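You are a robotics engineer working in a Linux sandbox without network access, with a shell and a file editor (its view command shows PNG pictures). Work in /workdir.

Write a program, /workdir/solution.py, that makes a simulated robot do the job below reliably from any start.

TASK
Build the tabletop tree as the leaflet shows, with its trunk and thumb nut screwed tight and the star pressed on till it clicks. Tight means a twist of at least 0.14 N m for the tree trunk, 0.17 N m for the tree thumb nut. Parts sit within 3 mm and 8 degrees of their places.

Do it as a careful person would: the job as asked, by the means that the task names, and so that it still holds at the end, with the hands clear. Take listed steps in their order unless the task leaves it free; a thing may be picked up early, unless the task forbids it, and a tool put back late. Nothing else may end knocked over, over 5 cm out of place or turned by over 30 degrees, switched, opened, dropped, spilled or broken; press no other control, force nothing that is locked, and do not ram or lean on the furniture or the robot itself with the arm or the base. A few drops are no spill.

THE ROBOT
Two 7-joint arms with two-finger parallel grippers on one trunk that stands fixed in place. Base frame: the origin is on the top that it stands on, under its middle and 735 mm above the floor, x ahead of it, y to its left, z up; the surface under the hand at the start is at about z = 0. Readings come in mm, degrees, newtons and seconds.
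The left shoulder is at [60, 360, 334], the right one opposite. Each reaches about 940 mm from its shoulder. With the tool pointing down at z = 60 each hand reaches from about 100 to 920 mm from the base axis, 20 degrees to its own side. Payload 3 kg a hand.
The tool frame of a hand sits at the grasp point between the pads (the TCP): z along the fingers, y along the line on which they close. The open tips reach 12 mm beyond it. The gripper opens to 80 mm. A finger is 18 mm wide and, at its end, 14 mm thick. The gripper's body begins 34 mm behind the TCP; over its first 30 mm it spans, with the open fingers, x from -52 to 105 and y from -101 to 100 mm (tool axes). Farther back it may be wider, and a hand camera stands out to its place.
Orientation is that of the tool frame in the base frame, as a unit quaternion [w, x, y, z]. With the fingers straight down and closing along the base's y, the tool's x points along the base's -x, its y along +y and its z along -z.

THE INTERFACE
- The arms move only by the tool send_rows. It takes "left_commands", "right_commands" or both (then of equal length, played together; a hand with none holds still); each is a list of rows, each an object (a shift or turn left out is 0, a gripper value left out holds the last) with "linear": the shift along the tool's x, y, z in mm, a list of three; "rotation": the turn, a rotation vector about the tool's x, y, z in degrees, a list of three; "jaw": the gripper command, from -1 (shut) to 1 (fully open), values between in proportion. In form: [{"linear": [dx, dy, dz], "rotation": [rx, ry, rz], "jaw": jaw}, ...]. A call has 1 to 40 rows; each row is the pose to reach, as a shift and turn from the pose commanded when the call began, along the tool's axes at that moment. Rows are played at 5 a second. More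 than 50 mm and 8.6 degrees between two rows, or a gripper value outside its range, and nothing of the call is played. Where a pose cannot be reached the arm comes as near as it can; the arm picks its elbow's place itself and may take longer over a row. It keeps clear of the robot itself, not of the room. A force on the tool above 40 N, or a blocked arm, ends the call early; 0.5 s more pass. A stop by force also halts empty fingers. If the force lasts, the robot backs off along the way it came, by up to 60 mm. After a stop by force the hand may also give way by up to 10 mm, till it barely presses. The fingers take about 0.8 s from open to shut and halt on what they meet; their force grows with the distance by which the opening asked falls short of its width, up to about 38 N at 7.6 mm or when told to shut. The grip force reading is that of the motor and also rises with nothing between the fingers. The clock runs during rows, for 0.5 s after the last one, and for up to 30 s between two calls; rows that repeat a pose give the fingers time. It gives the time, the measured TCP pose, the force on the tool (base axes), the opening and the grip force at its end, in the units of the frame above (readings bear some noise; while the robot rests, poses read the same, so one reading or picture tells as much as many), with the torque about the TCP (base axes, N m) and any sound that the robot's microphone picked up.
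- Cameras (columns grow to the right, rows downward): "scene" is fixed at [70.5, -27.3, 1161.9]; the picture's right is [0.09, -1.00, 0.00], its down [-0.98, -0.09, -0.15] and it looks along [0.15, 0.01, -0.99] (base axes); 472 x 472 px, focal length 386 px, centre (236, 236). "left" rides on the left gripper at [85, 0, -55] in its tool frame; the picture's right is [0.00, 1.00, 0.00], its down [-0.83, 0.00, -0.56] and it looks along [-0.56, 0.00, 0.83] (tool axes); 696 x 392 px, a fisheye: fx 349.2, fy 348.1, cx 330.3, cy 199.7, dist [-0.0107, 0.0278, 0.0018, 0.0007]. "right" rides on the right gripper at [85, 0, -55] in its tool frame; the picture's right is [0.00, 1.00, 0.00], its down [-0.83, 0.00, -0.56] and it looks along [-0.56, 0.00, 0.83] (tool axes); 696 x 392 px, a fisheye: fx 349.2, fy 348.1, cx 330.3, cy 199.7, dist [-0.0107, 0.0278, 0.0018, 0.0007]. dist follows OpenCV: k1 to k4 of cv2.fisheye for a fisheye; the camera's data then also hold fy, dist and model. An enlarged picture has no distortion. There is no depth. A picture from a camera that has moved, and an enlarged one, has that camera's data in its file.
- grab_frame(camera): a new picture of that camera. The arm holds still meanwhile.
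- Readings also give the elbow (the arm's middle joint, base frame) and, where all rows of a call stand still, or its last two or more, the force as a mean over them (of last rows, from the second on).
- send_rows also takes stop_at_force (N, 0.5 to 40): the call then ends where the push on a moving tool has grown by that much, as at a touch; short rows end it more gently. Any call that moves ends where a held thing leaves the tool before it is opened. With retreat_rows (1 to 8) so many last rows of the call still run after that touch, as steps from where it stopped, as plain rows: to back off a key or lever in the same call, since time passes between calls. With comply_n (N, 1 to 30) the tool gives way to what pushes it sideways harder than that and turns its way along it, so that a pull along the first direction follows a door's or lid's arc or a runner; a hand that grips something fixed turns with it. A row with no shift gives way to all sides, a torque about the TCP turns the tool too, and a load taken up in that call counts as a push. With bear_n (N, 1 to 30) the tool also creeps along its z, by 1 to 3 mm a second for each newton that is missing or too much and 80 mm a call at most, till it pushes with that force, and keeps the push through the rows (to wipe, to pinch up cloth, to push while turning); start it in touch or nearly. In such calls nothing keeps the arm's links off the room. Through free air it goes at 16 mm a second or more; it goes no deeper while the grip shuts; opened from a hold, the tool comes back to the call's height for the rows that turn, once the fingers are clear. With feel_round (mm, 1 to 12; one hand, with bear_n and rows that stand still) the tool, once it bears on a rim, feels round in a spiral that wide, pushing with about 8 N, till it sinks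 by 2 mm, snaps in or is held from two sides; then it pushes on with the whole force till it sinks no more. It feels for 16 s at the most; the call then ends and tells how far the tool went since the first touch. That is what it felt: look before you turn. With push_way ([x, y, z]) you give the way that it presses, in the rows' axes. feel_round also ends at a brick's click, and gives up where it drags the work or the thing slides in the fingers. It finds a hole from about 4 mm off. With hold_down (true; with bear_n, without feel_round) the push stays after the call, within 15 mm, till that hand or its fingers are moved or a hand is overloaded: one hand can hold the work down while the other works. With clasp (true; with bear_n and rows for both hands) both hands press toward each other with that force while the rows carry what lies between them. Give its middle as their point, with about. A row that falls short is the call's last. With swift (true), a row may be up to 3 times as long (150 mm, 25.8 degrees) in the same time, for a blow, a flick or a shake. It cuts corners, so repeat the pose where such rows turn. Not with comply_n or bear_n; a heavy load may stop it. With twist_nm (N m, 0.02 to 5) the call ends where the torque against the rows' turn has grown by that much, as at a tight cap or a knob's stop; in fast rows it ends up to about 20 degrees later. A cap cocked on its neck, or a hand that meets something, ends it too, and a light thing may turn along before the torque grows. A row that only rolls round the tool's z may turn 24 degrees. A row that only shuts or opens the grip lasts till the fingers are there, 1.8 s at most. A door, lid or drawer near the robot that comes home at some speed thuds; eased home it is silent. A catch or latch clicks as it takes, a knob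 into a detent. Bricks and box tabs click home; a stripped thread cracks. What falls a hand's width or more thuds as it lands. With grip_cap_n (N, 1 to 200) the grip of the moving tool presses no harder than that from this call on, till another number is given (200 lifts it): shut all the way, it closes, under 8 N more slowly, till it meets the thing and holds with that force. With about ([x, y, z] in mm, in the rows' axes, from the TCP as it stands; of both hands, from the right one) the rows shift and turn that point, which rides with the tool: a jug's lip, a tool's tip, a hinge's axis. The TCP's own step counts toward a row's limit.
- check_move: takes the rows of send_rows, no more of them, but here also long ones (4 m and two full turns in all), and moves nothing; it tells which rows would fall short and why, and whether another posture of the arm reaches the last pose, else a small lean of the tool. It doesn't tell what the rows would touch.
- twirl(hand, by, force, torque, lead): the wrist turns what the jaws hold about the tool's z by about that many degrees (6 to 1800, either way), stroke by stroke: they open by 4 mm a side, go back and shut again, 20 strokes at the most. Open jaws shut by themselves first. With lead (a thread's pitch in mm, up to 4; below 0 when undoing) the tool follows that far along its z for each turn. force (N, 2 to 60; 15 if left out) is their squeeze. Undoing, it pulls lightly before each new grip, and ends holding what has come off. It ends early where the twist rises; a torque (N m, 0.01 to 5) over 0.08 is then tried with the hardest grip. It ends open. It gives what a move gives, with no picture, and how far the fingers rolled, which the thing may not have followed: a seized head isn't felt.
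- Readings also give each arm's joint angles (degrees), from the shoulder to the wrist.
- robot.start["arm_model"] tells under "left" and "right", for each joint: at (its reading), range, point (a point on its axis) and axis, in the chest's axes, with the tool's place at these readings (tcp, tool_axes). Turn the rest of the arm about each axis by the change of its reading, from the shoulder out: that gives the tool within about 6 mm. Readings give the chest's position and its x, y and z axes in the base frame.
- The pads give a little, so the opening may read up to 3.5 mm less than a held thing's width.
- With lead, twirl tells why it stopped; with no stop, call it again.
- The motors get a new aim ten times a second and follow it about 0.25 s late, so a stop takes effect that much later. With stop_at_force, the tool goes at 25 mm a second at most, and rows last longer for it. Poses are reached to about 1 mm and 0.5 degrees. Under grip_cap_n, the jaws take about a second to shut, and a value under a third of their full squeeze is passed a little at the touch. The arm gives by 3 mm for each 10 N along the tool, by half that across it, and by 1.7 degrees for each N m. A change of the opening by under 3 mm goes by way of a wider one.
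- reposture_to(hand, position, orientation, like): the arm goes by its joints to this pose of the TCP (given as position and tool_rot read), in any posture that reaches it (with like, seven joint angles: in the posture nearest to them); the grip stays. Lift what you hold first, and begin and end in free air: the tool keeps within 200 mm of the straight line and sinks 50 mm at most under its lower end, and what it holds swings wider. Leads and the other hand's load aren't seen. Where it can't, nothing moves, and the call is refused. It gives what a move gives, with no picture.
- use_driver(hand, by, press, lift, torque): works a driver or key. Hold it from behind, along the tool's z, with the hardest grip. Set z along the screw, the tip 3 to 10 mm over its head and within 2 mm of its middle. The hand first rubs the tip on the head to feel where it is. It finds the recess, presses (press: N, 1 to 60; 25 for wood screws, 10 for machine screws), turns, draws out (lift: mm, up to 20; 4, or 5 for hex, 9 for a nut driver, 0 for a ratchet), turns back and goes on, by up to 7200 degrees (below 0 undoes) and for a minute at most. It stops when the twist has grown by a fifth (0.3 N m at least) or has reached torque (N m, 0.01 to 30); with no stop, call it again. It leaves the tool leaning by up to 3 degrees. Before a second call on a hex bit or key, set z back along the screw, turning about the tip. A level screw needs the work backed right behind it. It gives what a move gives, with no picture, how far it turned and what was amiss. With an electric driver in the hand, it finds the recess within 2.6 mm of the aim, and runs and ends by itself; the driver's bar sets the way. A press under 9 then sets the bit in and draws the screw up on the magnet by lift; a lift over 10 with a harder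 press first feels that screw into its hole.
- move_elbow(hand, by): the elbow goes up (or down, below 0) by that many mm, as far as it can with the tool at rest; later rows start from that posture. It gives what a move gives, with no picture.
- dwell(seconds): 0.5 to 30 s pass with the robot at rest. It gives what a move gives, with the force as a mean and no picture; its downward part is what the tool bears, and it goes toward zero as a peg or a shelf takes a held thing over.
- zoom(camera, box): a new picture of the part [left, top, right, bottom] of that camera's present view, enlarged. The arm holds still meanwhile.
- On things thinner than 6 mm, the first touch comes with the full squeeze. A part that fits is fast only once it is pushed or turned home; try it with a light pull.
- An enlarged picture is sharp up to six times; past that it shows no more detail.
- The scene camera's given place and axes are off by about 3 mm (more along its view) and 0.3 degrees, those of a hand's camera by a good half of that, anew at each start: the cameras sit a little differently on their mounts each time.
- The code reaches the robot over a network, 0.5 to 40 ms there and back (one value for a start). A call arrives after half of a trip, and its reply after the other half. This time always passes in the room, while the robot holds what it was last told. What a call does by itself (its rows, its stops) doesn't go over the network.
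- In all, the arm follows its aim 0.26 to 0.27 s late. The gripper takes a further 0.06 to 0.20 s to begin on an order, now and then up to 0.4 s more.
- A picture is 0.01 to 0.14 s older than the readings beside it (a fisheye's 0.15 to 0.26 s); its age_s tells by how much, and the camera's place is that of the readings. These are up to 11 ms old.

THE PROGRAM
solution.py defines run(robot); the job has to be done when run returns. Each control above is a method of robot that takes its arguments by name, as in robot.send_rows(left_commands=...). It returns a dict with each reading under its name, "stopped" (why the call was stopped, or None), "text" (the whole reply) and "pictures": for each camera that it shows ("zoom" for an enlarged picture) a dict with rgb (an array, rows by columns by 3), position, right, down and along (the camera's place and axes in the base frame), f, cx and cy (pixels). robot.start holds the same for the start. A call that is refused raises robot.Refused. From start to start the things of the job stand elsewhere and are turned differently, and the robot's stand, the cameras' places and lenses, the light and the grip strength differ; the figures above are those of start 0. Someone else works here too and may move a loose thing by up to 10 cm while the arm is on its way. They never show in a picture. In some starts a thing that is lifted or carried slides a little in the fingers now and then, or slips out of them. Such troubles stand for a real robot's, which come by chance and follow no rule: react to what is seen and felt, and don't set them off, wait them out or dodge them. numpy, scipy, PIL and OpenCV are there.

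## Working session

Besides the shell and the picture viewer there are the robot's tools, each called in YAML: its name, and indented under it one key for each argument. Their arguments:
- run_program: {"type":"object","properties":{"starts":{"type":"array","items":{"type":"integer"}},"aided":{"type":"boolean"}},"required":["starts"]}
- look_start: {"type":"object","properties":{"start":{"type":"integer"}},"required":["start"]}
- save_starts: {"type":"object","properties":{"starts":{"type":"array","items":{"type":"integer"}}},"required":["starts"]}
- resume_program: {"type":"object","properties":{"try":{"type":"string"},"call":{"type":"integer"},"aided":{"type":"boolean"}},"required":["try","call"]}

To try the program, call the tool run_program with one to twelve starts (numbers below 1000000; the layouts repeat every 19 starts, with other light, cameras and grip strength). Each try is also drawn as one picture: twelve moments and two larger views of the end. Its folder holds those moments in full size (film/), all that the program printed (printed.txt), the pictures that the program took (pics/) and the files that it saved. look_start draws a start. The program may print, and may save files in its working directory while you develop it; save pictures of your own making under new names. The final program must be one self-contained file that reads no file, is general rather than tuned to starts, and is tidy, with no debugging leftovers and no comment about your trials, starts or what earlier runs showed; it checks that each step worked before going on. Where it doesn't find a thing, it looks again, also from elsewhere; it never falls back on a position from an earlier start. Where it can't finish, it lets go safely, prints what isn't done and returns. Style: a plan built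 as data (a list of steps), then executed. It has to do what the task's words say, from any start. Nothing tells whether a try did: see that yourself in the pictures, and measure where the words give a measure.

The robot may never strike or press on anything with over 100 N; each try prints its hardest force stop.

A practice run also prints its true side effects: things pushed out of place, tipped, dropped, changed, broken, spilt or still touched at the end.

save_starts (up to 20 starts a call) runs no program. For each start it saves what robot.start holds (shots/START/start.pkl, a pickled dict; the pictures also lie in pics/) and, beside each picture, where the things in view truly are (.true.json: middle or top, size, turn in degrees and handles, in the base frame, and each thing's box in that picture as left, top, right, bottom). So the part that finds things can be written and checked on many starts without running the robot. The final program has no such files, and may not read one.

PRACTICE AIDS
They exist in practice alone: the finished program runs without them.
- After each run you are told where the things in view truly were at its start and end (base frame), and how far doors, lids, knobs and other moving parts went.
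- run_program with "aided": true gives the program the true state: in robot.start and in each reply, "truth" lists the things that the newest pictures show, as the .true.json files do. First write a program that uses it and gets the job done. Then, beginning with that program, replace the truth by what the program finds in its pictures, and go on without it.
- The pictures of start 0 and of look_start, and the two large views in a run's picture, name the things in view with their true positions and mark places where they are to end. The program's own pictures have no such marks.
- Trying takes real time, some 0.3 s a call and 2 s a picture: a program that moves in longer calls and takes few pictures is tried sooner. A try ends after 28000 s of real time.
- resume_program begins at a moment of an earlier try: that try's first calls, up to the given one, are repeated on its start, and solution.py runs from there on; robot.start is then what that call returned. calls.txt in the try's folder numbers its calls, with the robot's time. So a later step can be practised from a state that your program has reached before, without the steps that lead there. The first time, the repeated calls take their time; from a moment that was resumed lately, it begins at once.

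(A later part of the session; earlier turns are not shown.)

```bash
cd /workdir && cat src/g_world.py
```

```text
# ---------------------------------------------------------------- what is known of the table

# Where the left camera is, and its heading, in each survey. The right one mirrors it.
SURVEYS = [[(490, 230, 0), (250, 230, 0)], [(430, 40, -25), (330, 330, -60), (560, 200, -100)],
           [(380, 120, 70), (420, -60, -110), (300, 200, 40)]]
HALVES = [(70, 0, 335, 280), (325, 0, 590, 280)]


class World:
    """The arms, and the poses of all things as last seen. A pose that is not known is None."""

    def __init__(self, robot, parts):
        self.arms, self.parts = [Arm(robot, "left"), Arm(robot, "right")], parts
        self.base = Thing(BASE, None, "base", "wood", resting(BASE, UPRIGHT))
        self.fixtures = [Thing(COLUMN, shift(*arm.reach.shoulder[:2])) for arm in self.arms]
        self.floor = None

    def things(self, without=None):
        return [thing for thing in [*self.fixtures, self.base, *self.parts] if thing.pose is not None and thing is not without]

    def space(self, without=None):
        return self.floor and Space(self.things(without), self.floor)

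    def park(self, arm):
        rest = shift(330, 400 * arm.reach.side, 700) @ pointing(0, 0)
        if rows_between(arm.pose, rest) > 1:
            if arm.pose[2, 3] < 400:
                arm.move(up(40, arm.aim))
                arm.travel(arm.reach.wide([up(max(0, 400 - arm.aim[2, 3]), arm.aim)])[0], self.space())
            arm.unwind(rest)

    def clear_for(self, arm):
        """Parks the other arm, and this one too if its elbow has wandered to a side."""
        for other in sorted(self.arms, key=lambda other: other is arm):
            if other is not arm or abs(arm.read("joint angles")[2]) > 40:
                self.park(other)

    def survey(self, spots):
        """Pictures of the whole table. The first ones also serve to calibrate the cameras."""
        views = []
        for arm in self.arms:
            self.clear_for(arm)
            own, ready = [], self.floor is not None
            for x, y, yaw in spots:
                tool = pointing(yaw * arm.reach.side, 24)
                arm.travel(shift(x, y * arm.reach.side, 520) @ shift(*-apply(tool, origin(arm.camera.mount))) @ tool,
                           self.space(), None if arm.part else 80)
                ready = ready or arm.calibrate()
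                own += [arm.zoom(box) for box in HALVES]
            if self.floor is None:
                arm.camera.wood = wood_tint(own[arm.side == "right"::2])
            views += own
        return views

    def look_for(self, *wanted):
        """Surveys the table, from further places if need be, till the wanted things are found."""
        held = [arm.part for arm in self.arms]
        due = next(part for part in self.parts if not part.placed)
        for spots in SURVEYS:
            views = self.survey(spots)
            if self.floor is None:
                self.floor = Floor(views)
                self.fixtures.append(Thing(LEAFLET, find_leaflet(views, self.floor)))
            loose = [part for part in self.parts if not part.placed and part not in held]
            if self.on_rod(self.parts[0]):
                self.find_tree(views)
            else:
                loose.append(self.base)
            for thing in loose:
                self.confirm(thing, views)
            if due in loose and due.pose is None and self.base.pose is not None:
                self.find_on_rod(due, views)
            for usual in (True, False):
                find([thing for thing in loose if thing.pose is None], views, self.floor, self.things(), usual)
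            missing = [thing for thing in wanted if thing.pose is None and thing not in held]
            if not missing:
                return
        if self.base in missing or due in missing:
            raise Trouble(f"the {missing[0].name} is not to be seen")

    def confirm(self, thing, views):
        """Finds a thing's pose anew where it was, and forgets it if the views show that it is not there."""
        if thing is not self.base and self.on_rod(thing):
            thing.pose = None
        if thing.pose is not None:
            others = self.things(thing)
            plain = [view for view in views if view.share(thing.shape, thing.pose, others) > 0.75]
            plain = sorted(plain, key=lambda view: -view.scale(thing.middle))[:2]
            if plain:
                score, pose = max((settle(thing, thing.pose, [view], self.floor, others) for view in plain), key=first)
                thing.pose = pose if score > FOUND else None

    def on_rod(self, thing):
        known = thing.pose is not None and self.base.pose is not None
        return known and norm((thing.middle - self.base.middle)[:2]) < 14

    def move_tree(self, change):
        for thing in [thing for thing in self.parts if self.on_rod(thing)] + [self.base]:
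            thing.pose = change @ thing.pose

    def find_tree(self, views):
        """Follows the tree if it has been moved."""
        shifts, trunk = grid(120, 120, 0), self.parts[0]
        near = sorted(views, key=lambda view: -view.share(TRUNK, trunk.pose) * view.scale(trunk.middle))[:3]
        scores = sum(sweep(thing.shape, thing.pose, view, shifts) for thing in (trunk, self.base) for view in near)
        self.move_tree(shift(*shifts[scores.argmax()]))
        boughs = [part for part in self.parts if part.placed and part.colour == "dark"]
        if boughs:
            turns = [self.about_rod(yaw) for yaw in range(-90, 90, 2)]
            best = search(boughs[0].shape, turns @ boughs[0].pose, near, grid(1.5, 1.5, 0))[0][1]
            yaw = heading(best @ inv(boughs[0].pose))
            self.move_tree(self.about_rod(yaw * (abs(yaw) > 7)))

    def about_rod(self, yaw):
        return self.base.pose @ turn(z=yaw) @ inv(self.base.pose)

    def seat(self, part):
        return self.base.pose @ part.seat

    def find_on_rod(self, part, views, span=200):
        """Looks for a part on the rod, at its seat or up to span above it, and tells whether it is there."""
        seat, others = self.seat(part), self.things(part)
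        views = sorted(views, key=lambda view: -view.share(part.shape, seat, others))[:2]
        yaws = range(-90, 90, 3) if len(part.twins) == 2 else [0]
        play = 12 if part.shape is COLLAR else 1.5
        shifts = grid(play, play, span / 2) + (0, 0, span / 2 - 2)
        shifts = shifts[shifts[:, 2] < BASE_TOP + TRUNK_TOP - part.seat[2, 3]]
        rough = search(part.shape, [seat @ turn(z=yaw) for yaw in yaws], views, shifts, others)[0][1]
        fits = [fit(part.shape, start, views, (2, 2, 3, 2, 2, 3), 2.5, others) for start in (seat, rough)]
        score, pose = max(((likeness(part, pose, views, others), pose) for pose in fits), key=lambda item: item[0])
        if score > FOUND:
            part.pose = pose
        return score > FOUND

    def stereo(self, arm, thing, tool, margin, without=None):
        """Two pictures of a thing, from places to either side of a pose of the tool."""
        space, others = self.space(), self.things(without or thing)
        across = unit(tool[:3, 1] * (1, 1, 0))
        along, views = np.cross(across, (0, 0, 1)), []
        for side in sorted((-1, 1), key=lambda side: side * across @ (origin(tool) - origin(arm.pose))):
            offsets = [side * a * across + b * along for a in (20, 40, 60, 85) for b in (0, -35, 35, -70, 70)]
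            tools = np.array([shift(*offset) @ tool for offset in offsets])
            tools[:, 2, 3] += space.headroom(arm, tools)
            shares = [Eye(arm.camera, pose, arm.riders(pose)).share(thing.shape, thing.pose, others) for pose in tools]
            detours = norm(tools[:, :3, 3] - origin(tool) - side * 45 * across)
            costs = space.rate(arm.reach, tools, arm.read("finger_gap"), rises=[0])[0]
            best = np.argmax(np.array(shares) - detours / 500 - np.minimum(costs / 20, 5))
            arm.travel(tools[best], space)
            views.append(arm.look(thing, margin))
        return views

    def sight(self, arm, part, tool):
        """Finds a loose part anew from close by."""
        views, others = self.stereo(arm, part, tool, 12), self.things(part)
        centre = shift(*part.middle)
        turned = [centre @ turn(z=yaw) @ inv(centre) @ part.pose for yaw in (0, -3, 3, -6, 6)]
        rough = search(part.shape, turned, views, grid(10, 10, 6), others)[0][1]
        score, pose = settle(part, rough, views, self.floor, others)
        part.pose = pose if score > FOUND else None
        if part.pose is None:
            raise Trouble(f"the {part.name} is not where it was")

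    def sight_tip(self, arm, tool):
        """Finds the tip that the held part goes on, and with it the tree."""
        trunk = self.parts[0]
        self.move_tree(shift(z=self.floor.at(self.base.middle) % CLUTTER_TOP - self.base.pose[2, 3]))
        tip = Thing(ROD_TIP if self.on_rod(trunk) else STUD, self.seat(trunk))
        views = self.stereo(arm, tip, tool, 14, trunk)
        others = self.things(trunk)
        tiles = [shift(*tile) @ tip.pose for tile in grid(12, 12, 0, step=6)]
        starts = [tip.pose] + [pose for _, pose in search(tip.shape, tiles, views, grid(3, 3, 0, step=0.75), others)[:6]]
        fits = [fit(tip.shape, start, views, (2, 2, 1, 0.01, 0.01, 0.01), 1.5, others) for start in starts]
        scores = [agreement(tip.shape, pose, views, others) - 0.04 * (index > 0) for index, pose in enumerate(fits)]
        if max(scores) < 0.45:
            raise Trouble("the tree is not where it was")
        pose = fits[np.argmax(scores)]
        self.move_tree(shift(*origin(pose) - origin(tip.pose)))

    def sight_held(self, arm):
        """Finds how the part sits in the fingers now."""
        held = arm.riders(arm.pose)[1]
        view = arm.look(held, 8)
        view.screens = view.screens[:1]
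        pads, pose = view.tool @ shift(z=PAD), view.tool @ inv(arm.hold.tool)
        spread = (2, 0.3, 1, 0.3, 1.5, 0.3)
        tipped = [pads @ turn(y=pitch) @ inv(pads) @ pose for pitch in range(-20, 21, 2)]
        slid = search(held.shape, tipped, [view], grid(9, 0, 9, step=1) @ pads[:3, :3].T)[0][1]
        fits = [fit(held.shape, start, [view], spread, 2, frame=pads) for start in (pose, slid)]
        scores = [agreement(held.shape, pose, [view]) - doubt for pose, doubt in zip(fits, (0, 0.05))]
        if max(scores) > 0.4:
            arm.hold = Hold(inv(fits[np.argmax(scores)]) @ view.tool, arm.hold.width)
```

```bash
cd /workdir && cat src/h_job.py
```

```text
# ---------------------------------------------------------------- the job

ATTEMPTS = 2
# Where a hole is tried for, after the first and after further looks.
PECKS = [[(0, 0), (0, 0), *ring(1.5, 0, 5)[:, 0, :2]], [(0, 0), *ring(2, 0, 6)[:, 0, :2], *ring(3.6, 0, 10)[:, 0, :2]]]
# The tool at the trunk's foot, leaning so that the rod passes the hand: drawn back, gripping, and while it turns.
FOOT_WAY = [pose @ holds([(-5.5, 0, 21, 28, 0)], [-49])[0].tool for pose in (shift(-25), UPRIGHT, turn(z=-15), turn(z=-30))]
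# The tool with its shut fingertips on the base, leaning away from the rod.
STEADYING = [hold for r in (60, 68) for hold in holds([(r, 0, BASE_TOP + 13, 0, 0)], (52, 61), 55)]


class Job(World):
    """The steps of the work. Each raises Trouble if its check fails."""

    def __init__(self, robot, parts):
        super().__init__(robot, parts)
        self.grudges = collections.Counter()

    def all_holds(self, part):
        return [Way(hold.cost + self.grudges[arm, hold], arm, hold) for arm in self.arms for hold in part.holds]

    def seatings(self, part, space, before):
        """The ways to bring a part to its seat. What is screwed on is held straight from above."""
        before = [way for way in before if not part.screwed or lean(UPSIDE_DOWN @ way.hold.tool) < 7]
        return ways(before, space, self.seat(part), part.twins, max(part.fall, 1))

    def space_at(self, part):
        """The space as it will be when it is a part's turn."""
        earlier = [other for other in self.parts[:self.parts.index(part)] if not other.placed]
        things = [thing for thing in self.things(part) if thing not in earlier]
        return Space(things + [Thing(other.shape, self.seat(other)) for other in earlier], self.floor)

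    def free_spots(self, part, space, rest):
        """Poses in which a part would rest on the table well clear of all else, the handiest first."""
        places = grid(280, 520, 0, step=35) + (440, 0, 0)
        places[:, 2] = self.floor.at(places)
        places = places[(places[:, 2] < CLUTTER_TOP) & (norm((places - origin(self.base.pose))[:, :2]) > 190)]
        poses = np.array([shift(*place) @ turn(z=yaw) @ rest
                          for place in places for yaw in ((0, 45, 90, 135) if len(part.twins) == 2 else [0])])
        floors = self.floor.at(np.array([apply(pose, part.shape.corners * (1.15, 1.8, 1)) for pose in poses]))
        poses = poses[(np.ptp(floors, axis=1) == 0) & (space.lifts(space.hand[-1:], poses, part.shape)[0] < 5)]
        room = norm(poses[:, None, :3, 3] - [thing.middle for thing in self.things(part)]).min(1).clip(0, 140)
        return poses[np.argsort(norm(poses[:, :3, 3] - (400, 0, 0)) / 6 - room)]

    def detour(self, part, takes, space, then):
        """The best way to set a part down elsewhere, with what it costs in all. then gives the ways on from a spot."""
        best, tried = (np.inf, None), []
        for spot in self.free_spots(part, space, part.rests[0]):
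            if all(rows_between(spot, other, 9) > 5 for other in tried) and len(tried) < (30 if best[1] is None else 12):
                tried.append(spot)
                puts = ways(takes, space, spot, part.twins)
                if least(puts) < best[0]:
                    best = min(best, (least(puts) + then(spot), puts[0]), key=lambda item: item[0])
        return best

    def takings(self, part, space):
        """The ways to lift a part from where it is."""
        before = self.all_holds(part)
        takes = ways(before, space, part.pose, part.twins)
        if least(takes) > 5 and len(part.twins) == 2 and not self.on_rod(part):
            takes = cheapest_first(takes + swung_ways(before, space, part))
        return takes

    def improve(self, part):
        """Gives the best way to take a part to the tree in its turn, and a way to move it first if that is better."""
        later = self.space_at(part)
        seatings = self.seatings(part, later, self.all_holds(part))
        direct = ways(seatings, later, part.pose, part.twins)
        if least(direct) > least(seatings) + 4.5 and part.shape is not STAR:
            now = self.space(part)
            cost, put = self.detour(part, self.takings(part, now)[:12], now,
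                                    lambda spot: least(ways(seatings, later, spot, part.twins)))
            if cost + 1 < least(direct):
                return None, put
        return (direct or [None])[0], None

    def make_room(self, current):
        """Moves parts out of the way that the growing tree would make hard to take."""
        for part in self.parts[self.parts.index(current) + 1:]:
            if part.pose is not None and norm((part.middle - self.base.middle)[:2]) < 220:
                now, later = (least(self.takings(part, space)) for space in (self.space(part), self.space_at(part)))
                if later > now + 2:
                    self.relocate(part, self.improve(part)[1])

    def relocate(self, part, put):
        if put:
            self.take(part, put.before)
            self.set_down(put)

    def fetch(self, part):
        """Gets a part into a hold in which it can go on the tree, by way of another spot or hand if need be."""
        for arm in self.arms:
            if arm.part:
                self.clear_for(arm)
                return arm
        for _ in range(3):
            take, put = self.improve(part)
            if take:
                return self.take(part, take)
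            if not put:
                break
            self.relocate(part, put)
        return self.hand_over(part)

    def hand_over(self, part):
        space = self.space(part)
        way = meeting(self.takings(part, space)[:40], self.seatings(part, space, self.all_holds(part)))
        if not way:
            raise Trouble("no way to take it")
        giver, taker = self.take(part, way.before), way.arm
        self.grudges[taker, way.hold] += 1.5
        giver.travel(way.pose @ giver.hold.tool, self.space())
        self.sight_held(giver)
        tool = giver.pose @ inv(giver.hold.tool) @ way.hold.tool
        taker.travel(tool @ shift(z=-140), opening=way.hold.opening)
        taker.move(tool @ shift(z=-40))
        try:
            if taker.feel(tool, 4, 3):
                raise Trouble("the hand met something")
            taker.grip(way.hold.width)
            taker.part, taker.hold = part, way.hold
            giver.let_go(14)
        finally:
            free = taker if giver.part else giver
            free.move(free.aim @ shift(z=-140))
            self.park(free)
        return taker

    def take(self, part, way):
        arm, twin = way.arm, inv(part.pose) @ way.pose
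        self.clear_for(arm)
        self.grudges[arm, way.hold] += 1.5
        if not self.on_rod(part):
            arm.jaws(80)
            self.sight(arm, part, way.tool)
        again = ways([way], self.space(part), part.pose, [twin], way.short + 2.5)
        if not again:
            raise Trouble("no room for the hand")
        tool = again[0].tool
        arm.travel(up(45, tool), self.space(), way.hold.opening)
        if arm.feel(up(18, tool), 4, 4) or arm.feel(tool, 3, 2):
            if arm.pose[2, 3] > tool[2, 3] + 3:
                arm.move(up(45, arm.aim))
                part.pose = None
                raise Trouble("the hand met something")
            arm.move(up(1, arm.aim))
        pose, part.pose = again[0].pose, None
        arm.grip(way.hold.width)
        x, _, z = origin(inv(pose @ way.hold.tool) @ arm.pose)
        arm.part, arm.hold = part, Hold(way.hold.tool @ shift(x, 0, z), way.hold.width)
        arm.play([up(20, arm.aim)], step=8)
        self.grudges[arm, way.hold] -= 1.5
        return arm

    def set_down(self, way):
        arm, part = way.arm, way.arm.part
        tool = way.pose @ arm.hold.tool
        arm.travel(up(40, tool), self.space())
        arm.feel(up(6, tool), 4, 4) or arm.feel(up(-8, tool), 2.5, 1)
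        arm.let_go(14)
        part.pose = way.pose
        arm.move(up(45, arm.aim))

    def put_away(self, arm):
        """Sets down what a hand holds, at any free spot."""
        space = self.space()
        for rest in resting(arm.part.shape, UPRIGHT) + arm.part.rests[1:]:
            for spot in self.free_spots(arm.part, space, rest)[:60]:
                puts = ways([Way(0, arm, arm.hold)], space, spot, arm.part.twins, 6)
                if least(puts) < 6:
                    return self.set_down(puts[0])
        raise Trouble("no room to set it down")

    def seating(self, arm):
        """The best way to bring what a hand holds to its seat, if there is one."""
        return next(iter(self.seatings(arm.part, self.space(), [Way(0, arm, arm.hold)])), None)

    def enter(self, arm, part):
        """Sets the held part's hole over the tip. Gives the way on down to its seat."""
        def seating():
            way = self.seating(arm)
            if not way:
                raise Trouble("it sits badly in the fingers")
            return way

        rim = BASE_TOP + (STUD_TOP if part.shape is TRUNK else TRUNK_TOP) - part.seat[2, 3] - part.mouth
        for pecks in PECKS:
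            self.sight_tip(arm, seating().tool)
            self.sight_held(arm)
            way = seating()
            seat = way.pose
            arm.travel(up(rim + 9, seat @ way.hold.tool), self.space())
            for peck in pecks:
                way.pose = shift(*peck) @ seat
                level = up(rim, way.pose @ way.hold.tool)
                arm.move(up(2.5, level))
                arm.feel(up(-5, level), 3.5, 0.8)
                if arm.pose[2, 3] < level[2, 3] - 3.3:
                    return way
            arm.move(up(30, level))
        raise Trouble("the hole was not found")

    def lower(self, arm, tool, force, step):
        """Lowers a part along the rod, going on after it catches for a moment. Tells whether it got down."""
        for _ in range(6):
            if arm.aim[2, 3] < tool[2, 3] + 1.5 or not arm.feel(tool, force, step):
                return True
        return False

    def inspect(self, arm, part, tool, tolerance=5):
        """Checks, from near a pose of the tool, that a part that has been let go on the tree sits in its place."""
        part.pose = self.seat(part)
        views = self.stereo(arm, part, tool, 25)
        part.pose = None
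        if not self.find_on_rod(part, views, 36):
            raise Trouble("it is not on the tree")
        miss = inv(self.seat(part)) @ part.pose
        if norm(origin(miss)) > 2.6 or len(part.twins) == 2 and abs(wrap(heading(miss), 180)) > tolerance:
            raise Trouble("it does not sit in its place")
        part.pose, part.placed = self.seat(part), True

    def thread(self, part):
        """Slides a part down the rod."""
        arm = self.fetch(part)
        way = self.enter(arm, part)
        with contextlib.suppress(Trouble):
            if self.lower(arm, up(17 if part.mouth else 4, way.tool), 8, 5):
                self.lower(arm, up(-1 if way.short < 1 else 0, way.tool), 4, 1.2)
        arm.let_go()
        self.inspect(arm, part, arm.pose)

    def start_thread(self, part):
        """Sets a part on its thread and gives it a first turn."""
        arm = self.fetch(part)
        way = self.enter(arm, part)
        for _ in range(2):
            arm.feel(up(-3, way.tool), 4, 1)
        arm.part, part.pose = None, up(arm.pose[2, 3] - way.tool[2, 3], self.seat(part))
        arm.call("twirl", hand=arm.side, by=200, force=20, lead=1)
        self.park(arm)

    @contextlib.contextmanager
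    def spun_down(self, part, torque):
        """One hand presses on the base while the other, which is given, spins a part down its thread."""
        space, teams = self.space(part), []
        for arm, helper in (self.arms, self.arms[::-1]):
            sides = [turn(z=yaw * helper.reach.side) for yaw in range(45, 136, 5)]
            presses = ways([Way(hold.cost + self.grudges[helper, hold], helper, hold) for hold in STEADYING],
                           self.space(self.base), shift(*origin(self.base.pose)), sides, 1)
            teams += itertools.product(ways([Way(0, arm, part.holds[0])], space, part.pose, ALL_TURNS), presses[:1])
        if not teams:
            raise Trouble("no room for both hands")
        grip, press = min(teams, key=lambda team: team[0].cost + team[1].cost)
        arm, helper = grip.arm, press.arm
        self.grudges[helper, press.hold] += 1
        try:
            self.clear_for(helper)
            helper.travel(up(25, press.tool), self.space(), 0)
            if not helper.feel(up(-10, press.tool), 3, 2) or helper.pose[2, 3] > press.tool[2, 3] + 5:
                raise Trouble("the fingers did not find the base")
            helper.bear([helper.aim] * 8, 18)
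            arm.travel(up(120, grip.tool), opening=grip.hold.opening)
            self.sight_tip(arm, up(65, grip.tool))
            tool = part.pose @ turn(z=heading(inv(part.pose) @ grip.pose)) @ grip.hold.tool
            arm.move(up(35, tool))
            if arm.feel(tool, 3, 3):
                raise Trouble("the hand met something")
            if not any(arm.call("twirl", hand=arm.side, by=1800, force=20, torque=torque, lead=1) for _ in range(12)):
                raise Trouble("it turns without end")
            if arm.read("finger_gap") < grip.hold.width:
                raise Trouble("it has come off")
            part.pose = self.seat(part)
            arm.travel(up(arm.pose[2, 3] - tool[2, 3], tool))
            yield arm
        finally:
            self.park(arm)
            self.park(helper)

    def twist(self, arm):
        """The torque with which the hand tightens, about the rod."""
        torques = []
        for _ in range(4):
            arm.call("dwell", seconds=0.5)
            lever = (origin(arm.pose) - origin(self.base.pose)) / 1000
            torques.append(arm.read("ft_torque")[2] + np.cross(lever, arm.read("wrist_force"))[2])
        return np.mean(torques)

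    def tighten(self, arm, width, torque, stroke, push):
        """Grips and turns slowly about the rod, pressing on the base. Tells whether the torque is reached."""
        def turn_on(angles, **options):
            axis = shift(*apply(arm.aim, rod))
            return arm.bear([axis @ turn(z=-angle) @ inv(axis) @ arm.aim for angle in angles], push, **options)

        arm.grip(width)
        rod = apply(inv(arm.pose), (*origin(self.base.pose)[:2], arm.pose[2, 3])) * (1, 0, 1)
        tight = False
        if turn_on(np.arange(-6, stroke, 1.5).clip(0), twist_nm=torque + 0.04):
            for _ in range(5):
                turn_on([0, 0.5, 1, 1])
                tight = self.twist(arm) > torque
                if tight:
                    break
        arm.let_go(14)
        return tight

    def screw_trunk(self, part, torque):
        """Spins the trunk on by its rod, then tightens it by its foot, which gives the fingers more purchase."""
        if not self.on_rod(part):
            self.start_thread(part)
        with self.spun_down(part, torque):
            pass
        for _ in range(5):
            arm, frame = self.foot_grip(part)
            self.clear_for(arm)
            arm.travel(up(60, frame @ FOOT_WAY[0]), self.space(), 50)
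            if arm.feel(frame @ FOOT_WAY[0], 4, 4) or arm.feel(frame @ FOOT_WAY[1], 3, 2):
                arm.move(up(10, frame @ FOOT_WAY[0]))
                raise Trouble("the hand met something")
            arm.move(frame @ FOOT_WAY[1])
            tight = self.tighten(arm, 28, torque, 30, 8)
            arm.move(up(3, arm.pose @ inv(FOOT_WAY[1]) @ FOOT_WAY[0]))
            if tight:
                part.placed = True
                return
        raise Trouble("it does not get tight")

    def foot_grip(self, part):
        """The arm and the side from which the trunk's foot is best turned."""
        frames, space = part.pose @ np.array(ALL_TURNS), self.space(part)
        costs = {(arm, side): cost / len(FOOT_WAY) + self.grudges[arm, side] for arm in self.arms for side, cost in
                 enumerate(sum(space.rate(arm.reach, frames @ tool, 50, 0.5)[0] for tool in FOOT_WAY))}
        arm, side = min(costs, key=costs.get)
        if np.isinf(costs[arm, side]):
            raise Trouble("no room to grip the foot")
        self.grudges[arm, side] += 1
        return arm, frames[side]

    def screw_nut(self, part, torque):
        if not self.on_rod(part):
            self.start_thread(part)
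        with self.spun_down(part, 0.15) as arm:
            if not self.tighten(arm, 24.4, torque, 45, 2):
                raise Trouble("it does not get tight")
            tool = arm.pose
        self.inspect(arm, part, tool)

    def press_star(self, part):
        arm = self.fetch(part)
        self.enter(arm, part)
        for _ in range(16):
            arm.play([up(-1.5, arm.aim)], step=0.5)
            if "click" in arm.reading["text"] or arm.read("wrist_force")[2] > 30:
                break
        arm.let_go()
        self.inspect(arm, part, arm.pose)

    def carry_out(self, action, part, *details):
        """Tries a step till it is done, looking at the table anew after any trouble."""
        for attempt in range(ATTEMPTS):
            try:
                for arm in self.arms:
                    if arm.part and not (arm.part is part and self.seating(arm)):
                        self.put_away(arm)
                if self.floor is None:
                    self.look_for(self.base, *self.parts)
                elif attempt or part.pose is None:
                    self.look_for(self.base, part)
                if not any(arm.part for arm in self.arms):
                    self.make_room(part)
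                action(self, part, *details)
                return True
            except Trouble as trouble:
                print(f"{part.name}: {trouble}")
        return False

    def withdraw(self):
        for arm in self.arms:
            with contextlib.suppress(Trouble):
                if arm.part:
                    self.put_away(arm)
            with contextlib.suppress(Trouble):
                self.park(arm)


def make_plan():
    """The leaflet's steps, each an action, a part and the action's details."""
    plan = [(Job.screw_trunk, trunk(), 0.2), (Job.thread, round_part("collar", "red", COLLAR, BASE_TOP, fall=165))]
    for tier, (size, length) in enumerate([("longest", 190), ("long", 155), ("short", 120), ("shortest", 85)]):
        level = BASE_TOP + 28 + 40 * tier
        if tier:
            plan.append((Job.thread, round_part("bead", "wood", BEAD, level - 14, fall=110)))
        plan += [(Job.thread, bough(size, colour, length, level)) for colour in ("dark", "pale")]
    return plan + [(Job.screw_nut, round_part("thumb nut", "gold", NUT, level + 26), 0.23), (Job.press_star, star())]


def run(robot):
    plan = make_plan()
    job = Job(robot, [part for _, part, *_ in plan])
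    for step in plan:
        if not job.carry_out(*step):
            break
    job.withdraw()
    undone = [part.name for part in job.parts if not part.placed]
    print("Not done: " + ", ".join(undone) if undone else "The tree is built.")
```

```bash
cd /workdir && cat src/e_plan.py
```

```text
# ---------------------------------------------------------------- the parts and how they can be held

UPRIGHT, ON_SIDE, UPSIDE_DOWN = np.eye(4), turn(x=90), turn(x=180)
HALF_TURNS, ALL_TURNS = [UPRIGHT, turn(z=180)], [turn(z=yaw) for yaw in range(0, 360, 15)]


@dataclass(eq=False)
class Hold:
    """The tool's pose in a part's frame, the width between the pads, and how much it is disliked."""
    tool: np.ndarray
    width: float
    cost: float = 0.0
    spare: float = 14.0

    @property
    def opening(self):
        return min(80, self.width + self.spare)

    def clears(self, other):
        """Whether two hands can come to these holds, and leave them, without touching."""
        points = np.vstack([HAND.skin, *both_fingers([FINGER.skin], self.opening)])
        places = [inv(other.tool @ shift(z=-a)) @ self.tool @ shift(z=-b) for a, b in ((0, 0), (0, 25), (25, 0), (50, 0))]
        return all(shape.distance(apply(place, points)) > berth
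                   for place in places for shape, berth in ((fingers(round(other.opening)), 5), (HAND, 12)))


@dataclass(eq=False)
class Part(Thing):
    twins: list = None  # the turns that leave it looking the same
    holds: list = None
    seat: np.ndarray = None  # its pose on the finished tree
    mouth: float = 0.0  # the height in it at which its hole begins
    fall: float = 0.0  # how far it may be left to slide down the rod
    screwed: bool = False
    placed: bool = False

    def __post_init__(self):
        self.holds = [hold for hold in self.holds if HAND.distance(apply(inv(hold.tool), self.shape.skin)) > 3]


def holds(pinches, pitches, liked=0, roll=0):
    """Holds with the pads' middle at (x, y, z, width, cost), closing along y or along y rolled about x."""
    return [Hold(shift(x, y, z) @ turn(x=roll) @ pointing(0, pitch) @ shift(z=-PAD), width,
                 cost + abs(wrap(pitch - liked)) / 25)
            for x, y, z, width, cost in pinches for pitch in pitches]


def crosswise(grips):
    return [replace(hold, tool=turn(z=90) @ hold.tool) for hold in grips]


def round_part(name, colour, shape, level, fall=0):
    """A ring that goes on the rod. If it has far to go, the hand leans to let the rod pass."""
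    width, _, height = np.ptp(shape.corners, axis=0)
    liked, grips = 36 if fall else 0, []
    for pitch in (0, 12, 24, 36, -15, -30):
        lowest = 1.6 + (12 - PAD) * np.cos(np.radians(pitch)) + 9 * abs(np.sin(np.radians(pitch)))
        grips += holds([(max(0, pitch) / 15, 0, max(lowest, 0.6 * height), width, 0)], [pitch], liked)
    grips += holds([(-4, 0, 0.6 * height, width, 0), (0, 0, height / 2, width, 1)], (-50, -60, -90), liked)
    ways = [UPRIGHT, shift(z=height) @ UPSIDE_DOWN]
    rests = resting(shape, UPRIGHT, ON_SIDE)
    if shape is COLLAR:
        grips += crosswise(holds([(0, 0, 6, width, 3)], (150, 180, 210), 180))
        ways, rests = [UPRIGHT], rests + resting(shape, UPSIDE_DOWN)
    return Part(shape, None, name, colour, rests, [way @ spin for way in ways for spin in ALL_TURNS], grips,
                shift(z=level), fall=fall, screwed=not fall)


def bough(size, colour, length, level):
    shape = bough_shape(length, colour == "dark")
    offsets = [x for x in (21, 27, 33, 39, 45, 52, 59) if x <= length / 2 - 15]
    grips = holds([(-x, 0, 14.5, 14, x / 30) for x in offsets], (0, -10, -20, -30), -10)
    grips += holds([(side * x, 0, 14.5, 14, 1 + x / 30) for x in offsets[:4] for side in (-1, 1)], (15, 30), 15)
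    grips += holds([(x, 0, 11.5, 14, 4) for x in (-26, 26)], (150, 180, 210), 180)
    ends = [side * x for side in (-1, 1) for x in {13, min(40, length / 2 - 29.5)}]
    for roll in (90, -90):
        grips += holds([(x, 4.5 * np.sign(-roll), 13, 26, 4) for x in ends], (-20, 0, 15, 30), 0, roll)
    return Part(shape, None, f"{size} {colour} bough", colour, resting(shape, UPRIGHT, ON_SIDE, UPSIDE_DOWN), HALF_TURNS,
                grips, shift(z=level) @ turn(z=90 * (colour == "dark")), mouth=13 * (colour == "pale"))


def trunk():
    grips = holds([(0, 0, TRUNK_TOP - 16.5, 6, 0)], [0]) + holds([(x, 0, z, 6, 2) for x in (0, -3) for z in (85, 105)], [-60])
    return Part(TRUNK, None, "trunk", "wood", resting(TRUNK, UPRIGHT, turn(x=-93.5)), ALL_TURNS, grips,
                shift(z=BASE_TOP), screwed=True)


def star():
    grips = holds([(0, 0, 31, 12, 0)], (0, 15, 30, -15, -30)) + holds([(0, 0, 31, 12, 2)], (60, -60))
    grips += crosswise(holds([(x, 0, 35, 57, 4) for x in (-6, 6)], (-60, -90, -120, 60, 90, 120)))
    return Part(STAR, None, "star", "gold", [shift(z=8)] + resting(STAR, ON_SIDE), HALF_TURNS, grips,
                shift(z=BASE_TOP + TRUNK_TOP - 12) @ turn(z=90))


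# ---------------------------------------------------------------- reach and clearance

ROW_SHIFT, ROW_TURN = 45, 8


class Reach:
    """Where an arm's elbow and wrist go, with the elbow up, and how near its joints come to their stops."""

    def __init__(self, model, chest):
        points, tcp = np.array(model["point"]), np.array(model["tcp"])
        self.shoulder = points[1] + chest
        self.upper, self.fore = norm(points[3] - points[1]), norm(points[4] - points[3])
        self.back = (tcp - points[5]) @ model["tool_axes"][2]
        self.aside = norm(np.cross(tcp - points[5], model["tool_axes"][2]))
        self.kink = np.arccos(abs(unit(points[4] - points[3]) @ model["axis"][4]))
        self.side = np.sign(self.shoulder[1])
        self.rolls = np.sort(np.array(model["range"][6]) * self.side)

    def solve(self, poses):
        """For many poses: the strain (inf out of reach), the wrist's roll, and points along the arm."""
        ahead = poses[:, :3, 2]
        wrist = flange = poses[:, :3, 3] - self.back * ahead
        for _ in range(8):
            span, way = norm(wrist - self.shoulder), unit(wrist - self.shoulder)
            hinge = unit(np.cross((0, 0, 1), way))
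            bend = np.arccos(np.clip((span ** 2 + self.fore ** 2 - self.upper ** 2) / (2 * span * self.fore), -1, 1))
            link, fore = (way * np.cos(a)[:, None] + np.cross(hinge, way) * np.sin(a)[:, None]
                          for a in (bend, bend + self.kink))
            out = unit(np.cross(ahead, np.cross(fore, ahead) + 0.5 * hinge))
            wrist = flange - self.aside * out
        axis = np.cross(out, ahead)
        flex = np.degrees(np.arctan2((fore * out).sum(1), (fore * ahead).sum(1)))
        roll = np.degrees(np.arctan2(-(poses[:, :3, 1] * out).sum(1), -(poses[:, :3, 0] * out).sum(1)))
        roll = self.rolls.mean() + wrap(roll - self.rolls.mean())
        room = np.array([(span - 240) / 55, (self.upper + self.fore - 12 - span) / 50, (flex + 20) / 25, (165 - flex) / 20,
                         (axis * hinge).sum(1) / 0.5, (roll - self.rolls[0] - 14) / 20, (self.rolls[1] - 14 - roll) / 20])
        sound = (room > 0).all(0)
        elbow = wrist - self.fore * link
        balls = [flange + 30 * ahead, flange - 30 * ahead, wrist + 30 * axis, wrist - 30 * axis]
        balls += [wrist + (elbow - wrist) * share for share in np.linspace(0, 1, 6)]
        strain = (2 * (1 - room).clip(0) ** 2).sum(0) + abs(roll - self.rolls.mean()) / 600
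        return np.where(sound, strain, np.inf), roll, np.stack(balls, 1)

    def wide(self, poses):
        """The poses, moved out to where a hand can pass either shoulder at any height."""
        poses = np.array(poses)
        away = poses[:, :2, 3] - abs(self.shoulder[:2]) * np.c_[np.ones(len(poses)), np.sign(poses[:, 1, 3])]
        way = unit(unit(away) + 0.8 * unit(self.shoulder[:2] - poses[:, :2, 3]))
        along = (away * way).sum(1)
        poses[:, :2, 3] += way * (np.sqrt(along ** 2 + (260 ** 2 - norm(away) ** 2).clip(0)) - along)[:, None]
        return poses

    def polar(self, pose, roll):
        """A pose as its bearing and distance from the shoulder, its height, its roll (near the given one) and swing."""
        x, y, _ = origin(pose) - self.shoulder
        bearing, tipped = np.degrees(np.arctan2(y, x)), pose @ inv(pointing(0, 0))
        yaw = 2 * np.degrees(np.arctan2(*Rotation.from_matrix(tipped[:3, :3]).as_quat()[2:]))
        return np.r_[bearing, np.hypot(x, y), pose[2, 3], roll + wrap(yaw - bearing - roll),
                     untwist(turn(z=-yaw) @ tipped)[3:5]]

    def route(self, start, roll, goal):
        """Poses a row apart that lead round the shoulder to the goal, within the joints' ranges."""
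        def poses(count, bow=0):
            steps = np.linspace(*ends, count + 1)
            steps[:, 1] += bow * np.sin(np.linspace(0, np.pi, count + 1))
            return np.array([shift(*self.shoulder[:2], z) @ turn(z=bearing) @ shift(distance) @ turn(z=spin) @ turn(*swing)
                             @ pointing(0, 0) for bearing, distance, z, spin, *swing in steps])

        ends = self.polar(start, roll), self.polar(goal, self.solve(goal[None])[1][0])
        rough = poses(20)
        count = int(20 * max(rows_between(a, b) for a, b in zip(rough, rough[1:]))) + 1
        routes = (poses(count, bow) for bow in (0, 40, 80)[:1 + 2 * (count > 4)])
        return min(routes, key=lambda route: self.solve(route)[0].clip(1.5, 9).sum().round())


def rows_between(start, goal, step=ROW_SHIFT):
    change = untwist(inv(start) @ goal)
    return max(norm(change[:3]) / step, norm(change[3:]) / ROW_TURN)


class Space:
    """What an arm that comes from above has to keep clear of, as maps of heights for several berths."""
    BERTHS, COSTS, ARM = (3, 6, 11, 18), (2.5, 1.2, 0.5), 60

    def __init__(self, things, floor):
        def finer(heights):
            return np.kron(heights, np.ones((2, 2))).astype(np.float32)

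        def walls(berth):
            return finer(np.where((floor.points(0)[..., :2] + berth > floor.high + (60, 0)).any(-1), 900, -99))

        def topped(tops, things):
            for thing in things:
                points = apply(thing.pose, np.vstack([thing.shape.skin, thing.shape.edges[:, 0]]))
                np.maximum.at(tops.reshape(-1), self.cells(*points.T[:2]), points[:, 2])
            return cv2.morphologyEx(tops, cv2.MORPH_CLOSE, np.ones((5, 5)))

        def roof(tops, berth, least):
            size = 2 * round(berth / 2) + 1
            grown = cv2.dilate(tops, cv2.getStructuringElement(cv2.MORPH_ELLIPSE, (size, size)))
            return np.maximum(grown + 0.7 * berth, ground + least)

        ground = finer(floor.heights)
        low = topped(np.where(ground == CLUTTER_TOP, ground, -99), [thing for thing in things if thing.shape is not COLUMN])
        high = topped(np.maximum(low, walls(0)), [thing for thing in things if thing.shape is COLUMN])
        self.hand = [roof(high, berth, 4) for berth in self.BERTHS]
        self.tips = [roof(high, berth - 1.4, 1) for berth in self.BERTHS]
        self.arm = [np.maximum(roof(high, self.ARM, self.ARM), walls(110))]
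        self.hand_air = [np.maximum(roof(low, 18, 4) + 10, CLUTTER_TOP)]
        self.arm_air = [roof(low, self.ARM, self.ARM)]

    @staticmethod
    def cells(x, y):
        rows, columns = 2 * np.array(Floor.CELLS)
        x, y = (((v - corner) / 2 + 1).astype(np.int32) for v, corner in zip((x, y), Floor.CORNER.tolist()))
        return x.clip(0, rows - 1) * columns + y.clip(0, columns - 1)

    def under(self, roofs, x, y, z):
        """For each roof, how far each row of points has to be raised to clear it."""
        cells = self.cells(x, y)
        return np.array([(roof.take(cells) - z).max(-1) for roof in roofs])

    def lifts(self, roofs, poses, shape):
        poses = poses.astype(np.float32)
        return self.under(roofs, *(poses[:, :3, :3] @ shape.skin.T.astype(np.float32) + poses[:, :3, 3:]).swapaxes(0, 1))

    def hand_lifts(self, tools, openings):
        apart = np.tile(np.eye(4), (len(tools), 1, 1))
        apart[:, 1, 3] = np.asarray(openings) / 2
        return np.max([self.lifts(self.hand, tools, HAND)] +
                      [self.lifts(self.tips, tools @ side @ apart, FINGER) for side in HALF_TURNS], 0)

    def headroom(self, arm, tools):
        """How far each tool pose has to be raised for the arm to move sideways freely."""
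        riders = [(HAND, UPRIGHT), *((FINGER, side @ shift(y=y)) for side in HALF_TURNS for y in (5, 20, 40))]
        riders += [(thing.shape, thing.pose) for thing in arm.riders(UPRIGHT)[1:]]
        lifts = [self.lifts(self.hand_air, tools @ pose, shape) for shape, pose in riders]
        return np.max(lifts + [self.under(self.arm_air, *arm.reach.solve(tools)[2].transpose(2, 0, 1))], 0)[0].clip(0)

    def rate(self, reach, tools, openings, slack=0.0, rises=(0, 80, 200)):
        """The cost of coming down to each tool pose, and how far above it, up to slack, the hand has to stop."""
        costs, shorts = np.where(tools[:, 2, 2] < -0.45, 0.0, np.inf), np.zeros(len(tools))
        solved = [reach.solve(shift(z=rise) @ tools) for rise in rises]
        costs += np.max([strain for strain, _, _ in solved], 0)
        fine = np.isfinite(costs)
        lifts = self.hand_lifts(tools[fine], np.broadcast_to(openings, len(tools))[fine])
        short = np.maximum(lifts[0], self.under(self.arm, *solved[0][2][fine].transpose(2, 0, 1))[0]).clip(0)
        costs[fine] += np.where(short > slack, np.inf, np.minimum(short, 2) + short / 25 + self.COSTS @ (lifts[1:] > short))
        shorts[fine] = short
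        return costs, shorts


@dataclass
class Way:
    """An arm and its hold on a part, the part's pose among its twins, and how far above that the hand stops."""
    cost: float
    arm: object
    hold: Hold
    pose: np.ndarray = None
    short: float = 0.0
    before: object = None

    @property
    def tool(self):
        return shift(z=self.short) @ self.pose @ self.hold.tool


def ways(before, space, pose, twins, slack=2.5):
    """Goes on from earlier ways, each with its arm and hold, to a pose of the part. The cheapest comes first."""
    poses, found = pose @ np.array(twins), []
    for arm in dict.fromkeys(way.arm for way in before):
        own = [way for way in before if way.arm is arm]
        tools = (poses @ np.array([way.hold.tool for way in own])[:, None]).reshape(-1, 4, 4)
        openings = np.repeat([way.hold.opening for way in own], len(poses))
        costs, shorts = (v.reshape(len(own), -1) for v in space.rate(arm.reach, tools, openings, slack))
        found += [Way(way.cost + costs[i, best], arm, way.hold, poses[best], shorts[i, best], way)
                  for i, (way, best) in enumerate(zip(own, costs.argmin(1)))]
    return cheapest_first(found)


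def cheapest_first(found):
    return sorted((way for way in found if np.isfinite(way.cost)), key=lambda way: way.cost)


def swung_ways(before, space, part):
    """Ways to take a part with the fingers at an angle to it, so that it swings into line as they shut."""
    found = []
    for way, skew in itertools.product(before, (0, 20, 40, 60)):
        grip, poses = shift(*origin(way.hold.tool @ shift(z=PAD))), []
        for twin, side in itertools.product(part.twins, {-skew, skew}):
            pads = shift(*origin(part.pose @ twin @ grip))
            swing = pads @ np.array([turn(z=yaw) for yaw in np.linspace(0, side, 5)]) @ inv(pads) @ part.pose @ twin
            if space.lifts(space.hand[:1], swing[1:], part.shape).max() < 12:
                poses += [swing[-1] @ grip @ turn(x=roll) @ inv(grip) for roll in (0, -18, 18)]
        if poses:
            slant = np.radians(skew)
            hold = replace(way.hold, spare=way.hold.width * (1 / np.cos(slant) - 1) + 18 * np.tan(slant) + 16)
            found += ways([Way(way.cost + 1 + skew / 20, way.arm, hold)], space, UPRIGHT, poses, 8)
    return found


def meeting(takes, seatings):
    """The best way for the other hand to take a part over in the air, each hand coming from its own side."""
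    poses = np.array([make_pose(axes, (400, 0, 420)) for axes in Rotation.create_group("I").as_matrix()])
    poses = np.vstack([poses @ twist([0, 0, 0, *off]) for off in grid(16, 16, 16, step=16)])

    def strains(way):
        tools = poses @ way.hold.tool
        across, down = -way.arm.reach.side * tools[:, 1, 2], -tools[:, 2, 2]
        return np.where((across > 0.5) & (down > 0.15), way.cost + way.arm.reach.solve(tools)[0] - down, np.inf)

    pairs = itertools.product(*([(way, strains(way)) for way in group] for group in (takes, seatings)))
    found = [Way((a + b).min(), taker.arm, taker.hold, poses[(a + b).argmin()], before=giver)
             for (giver, a), (taker, b) in pairs if giver.arm is not taker.arm]
    return next((way for way in cheapest_first(found) if way.hold.clears(way.before.hold)), None)


def least(found):
    return found[0].cost if found else np.inf
```

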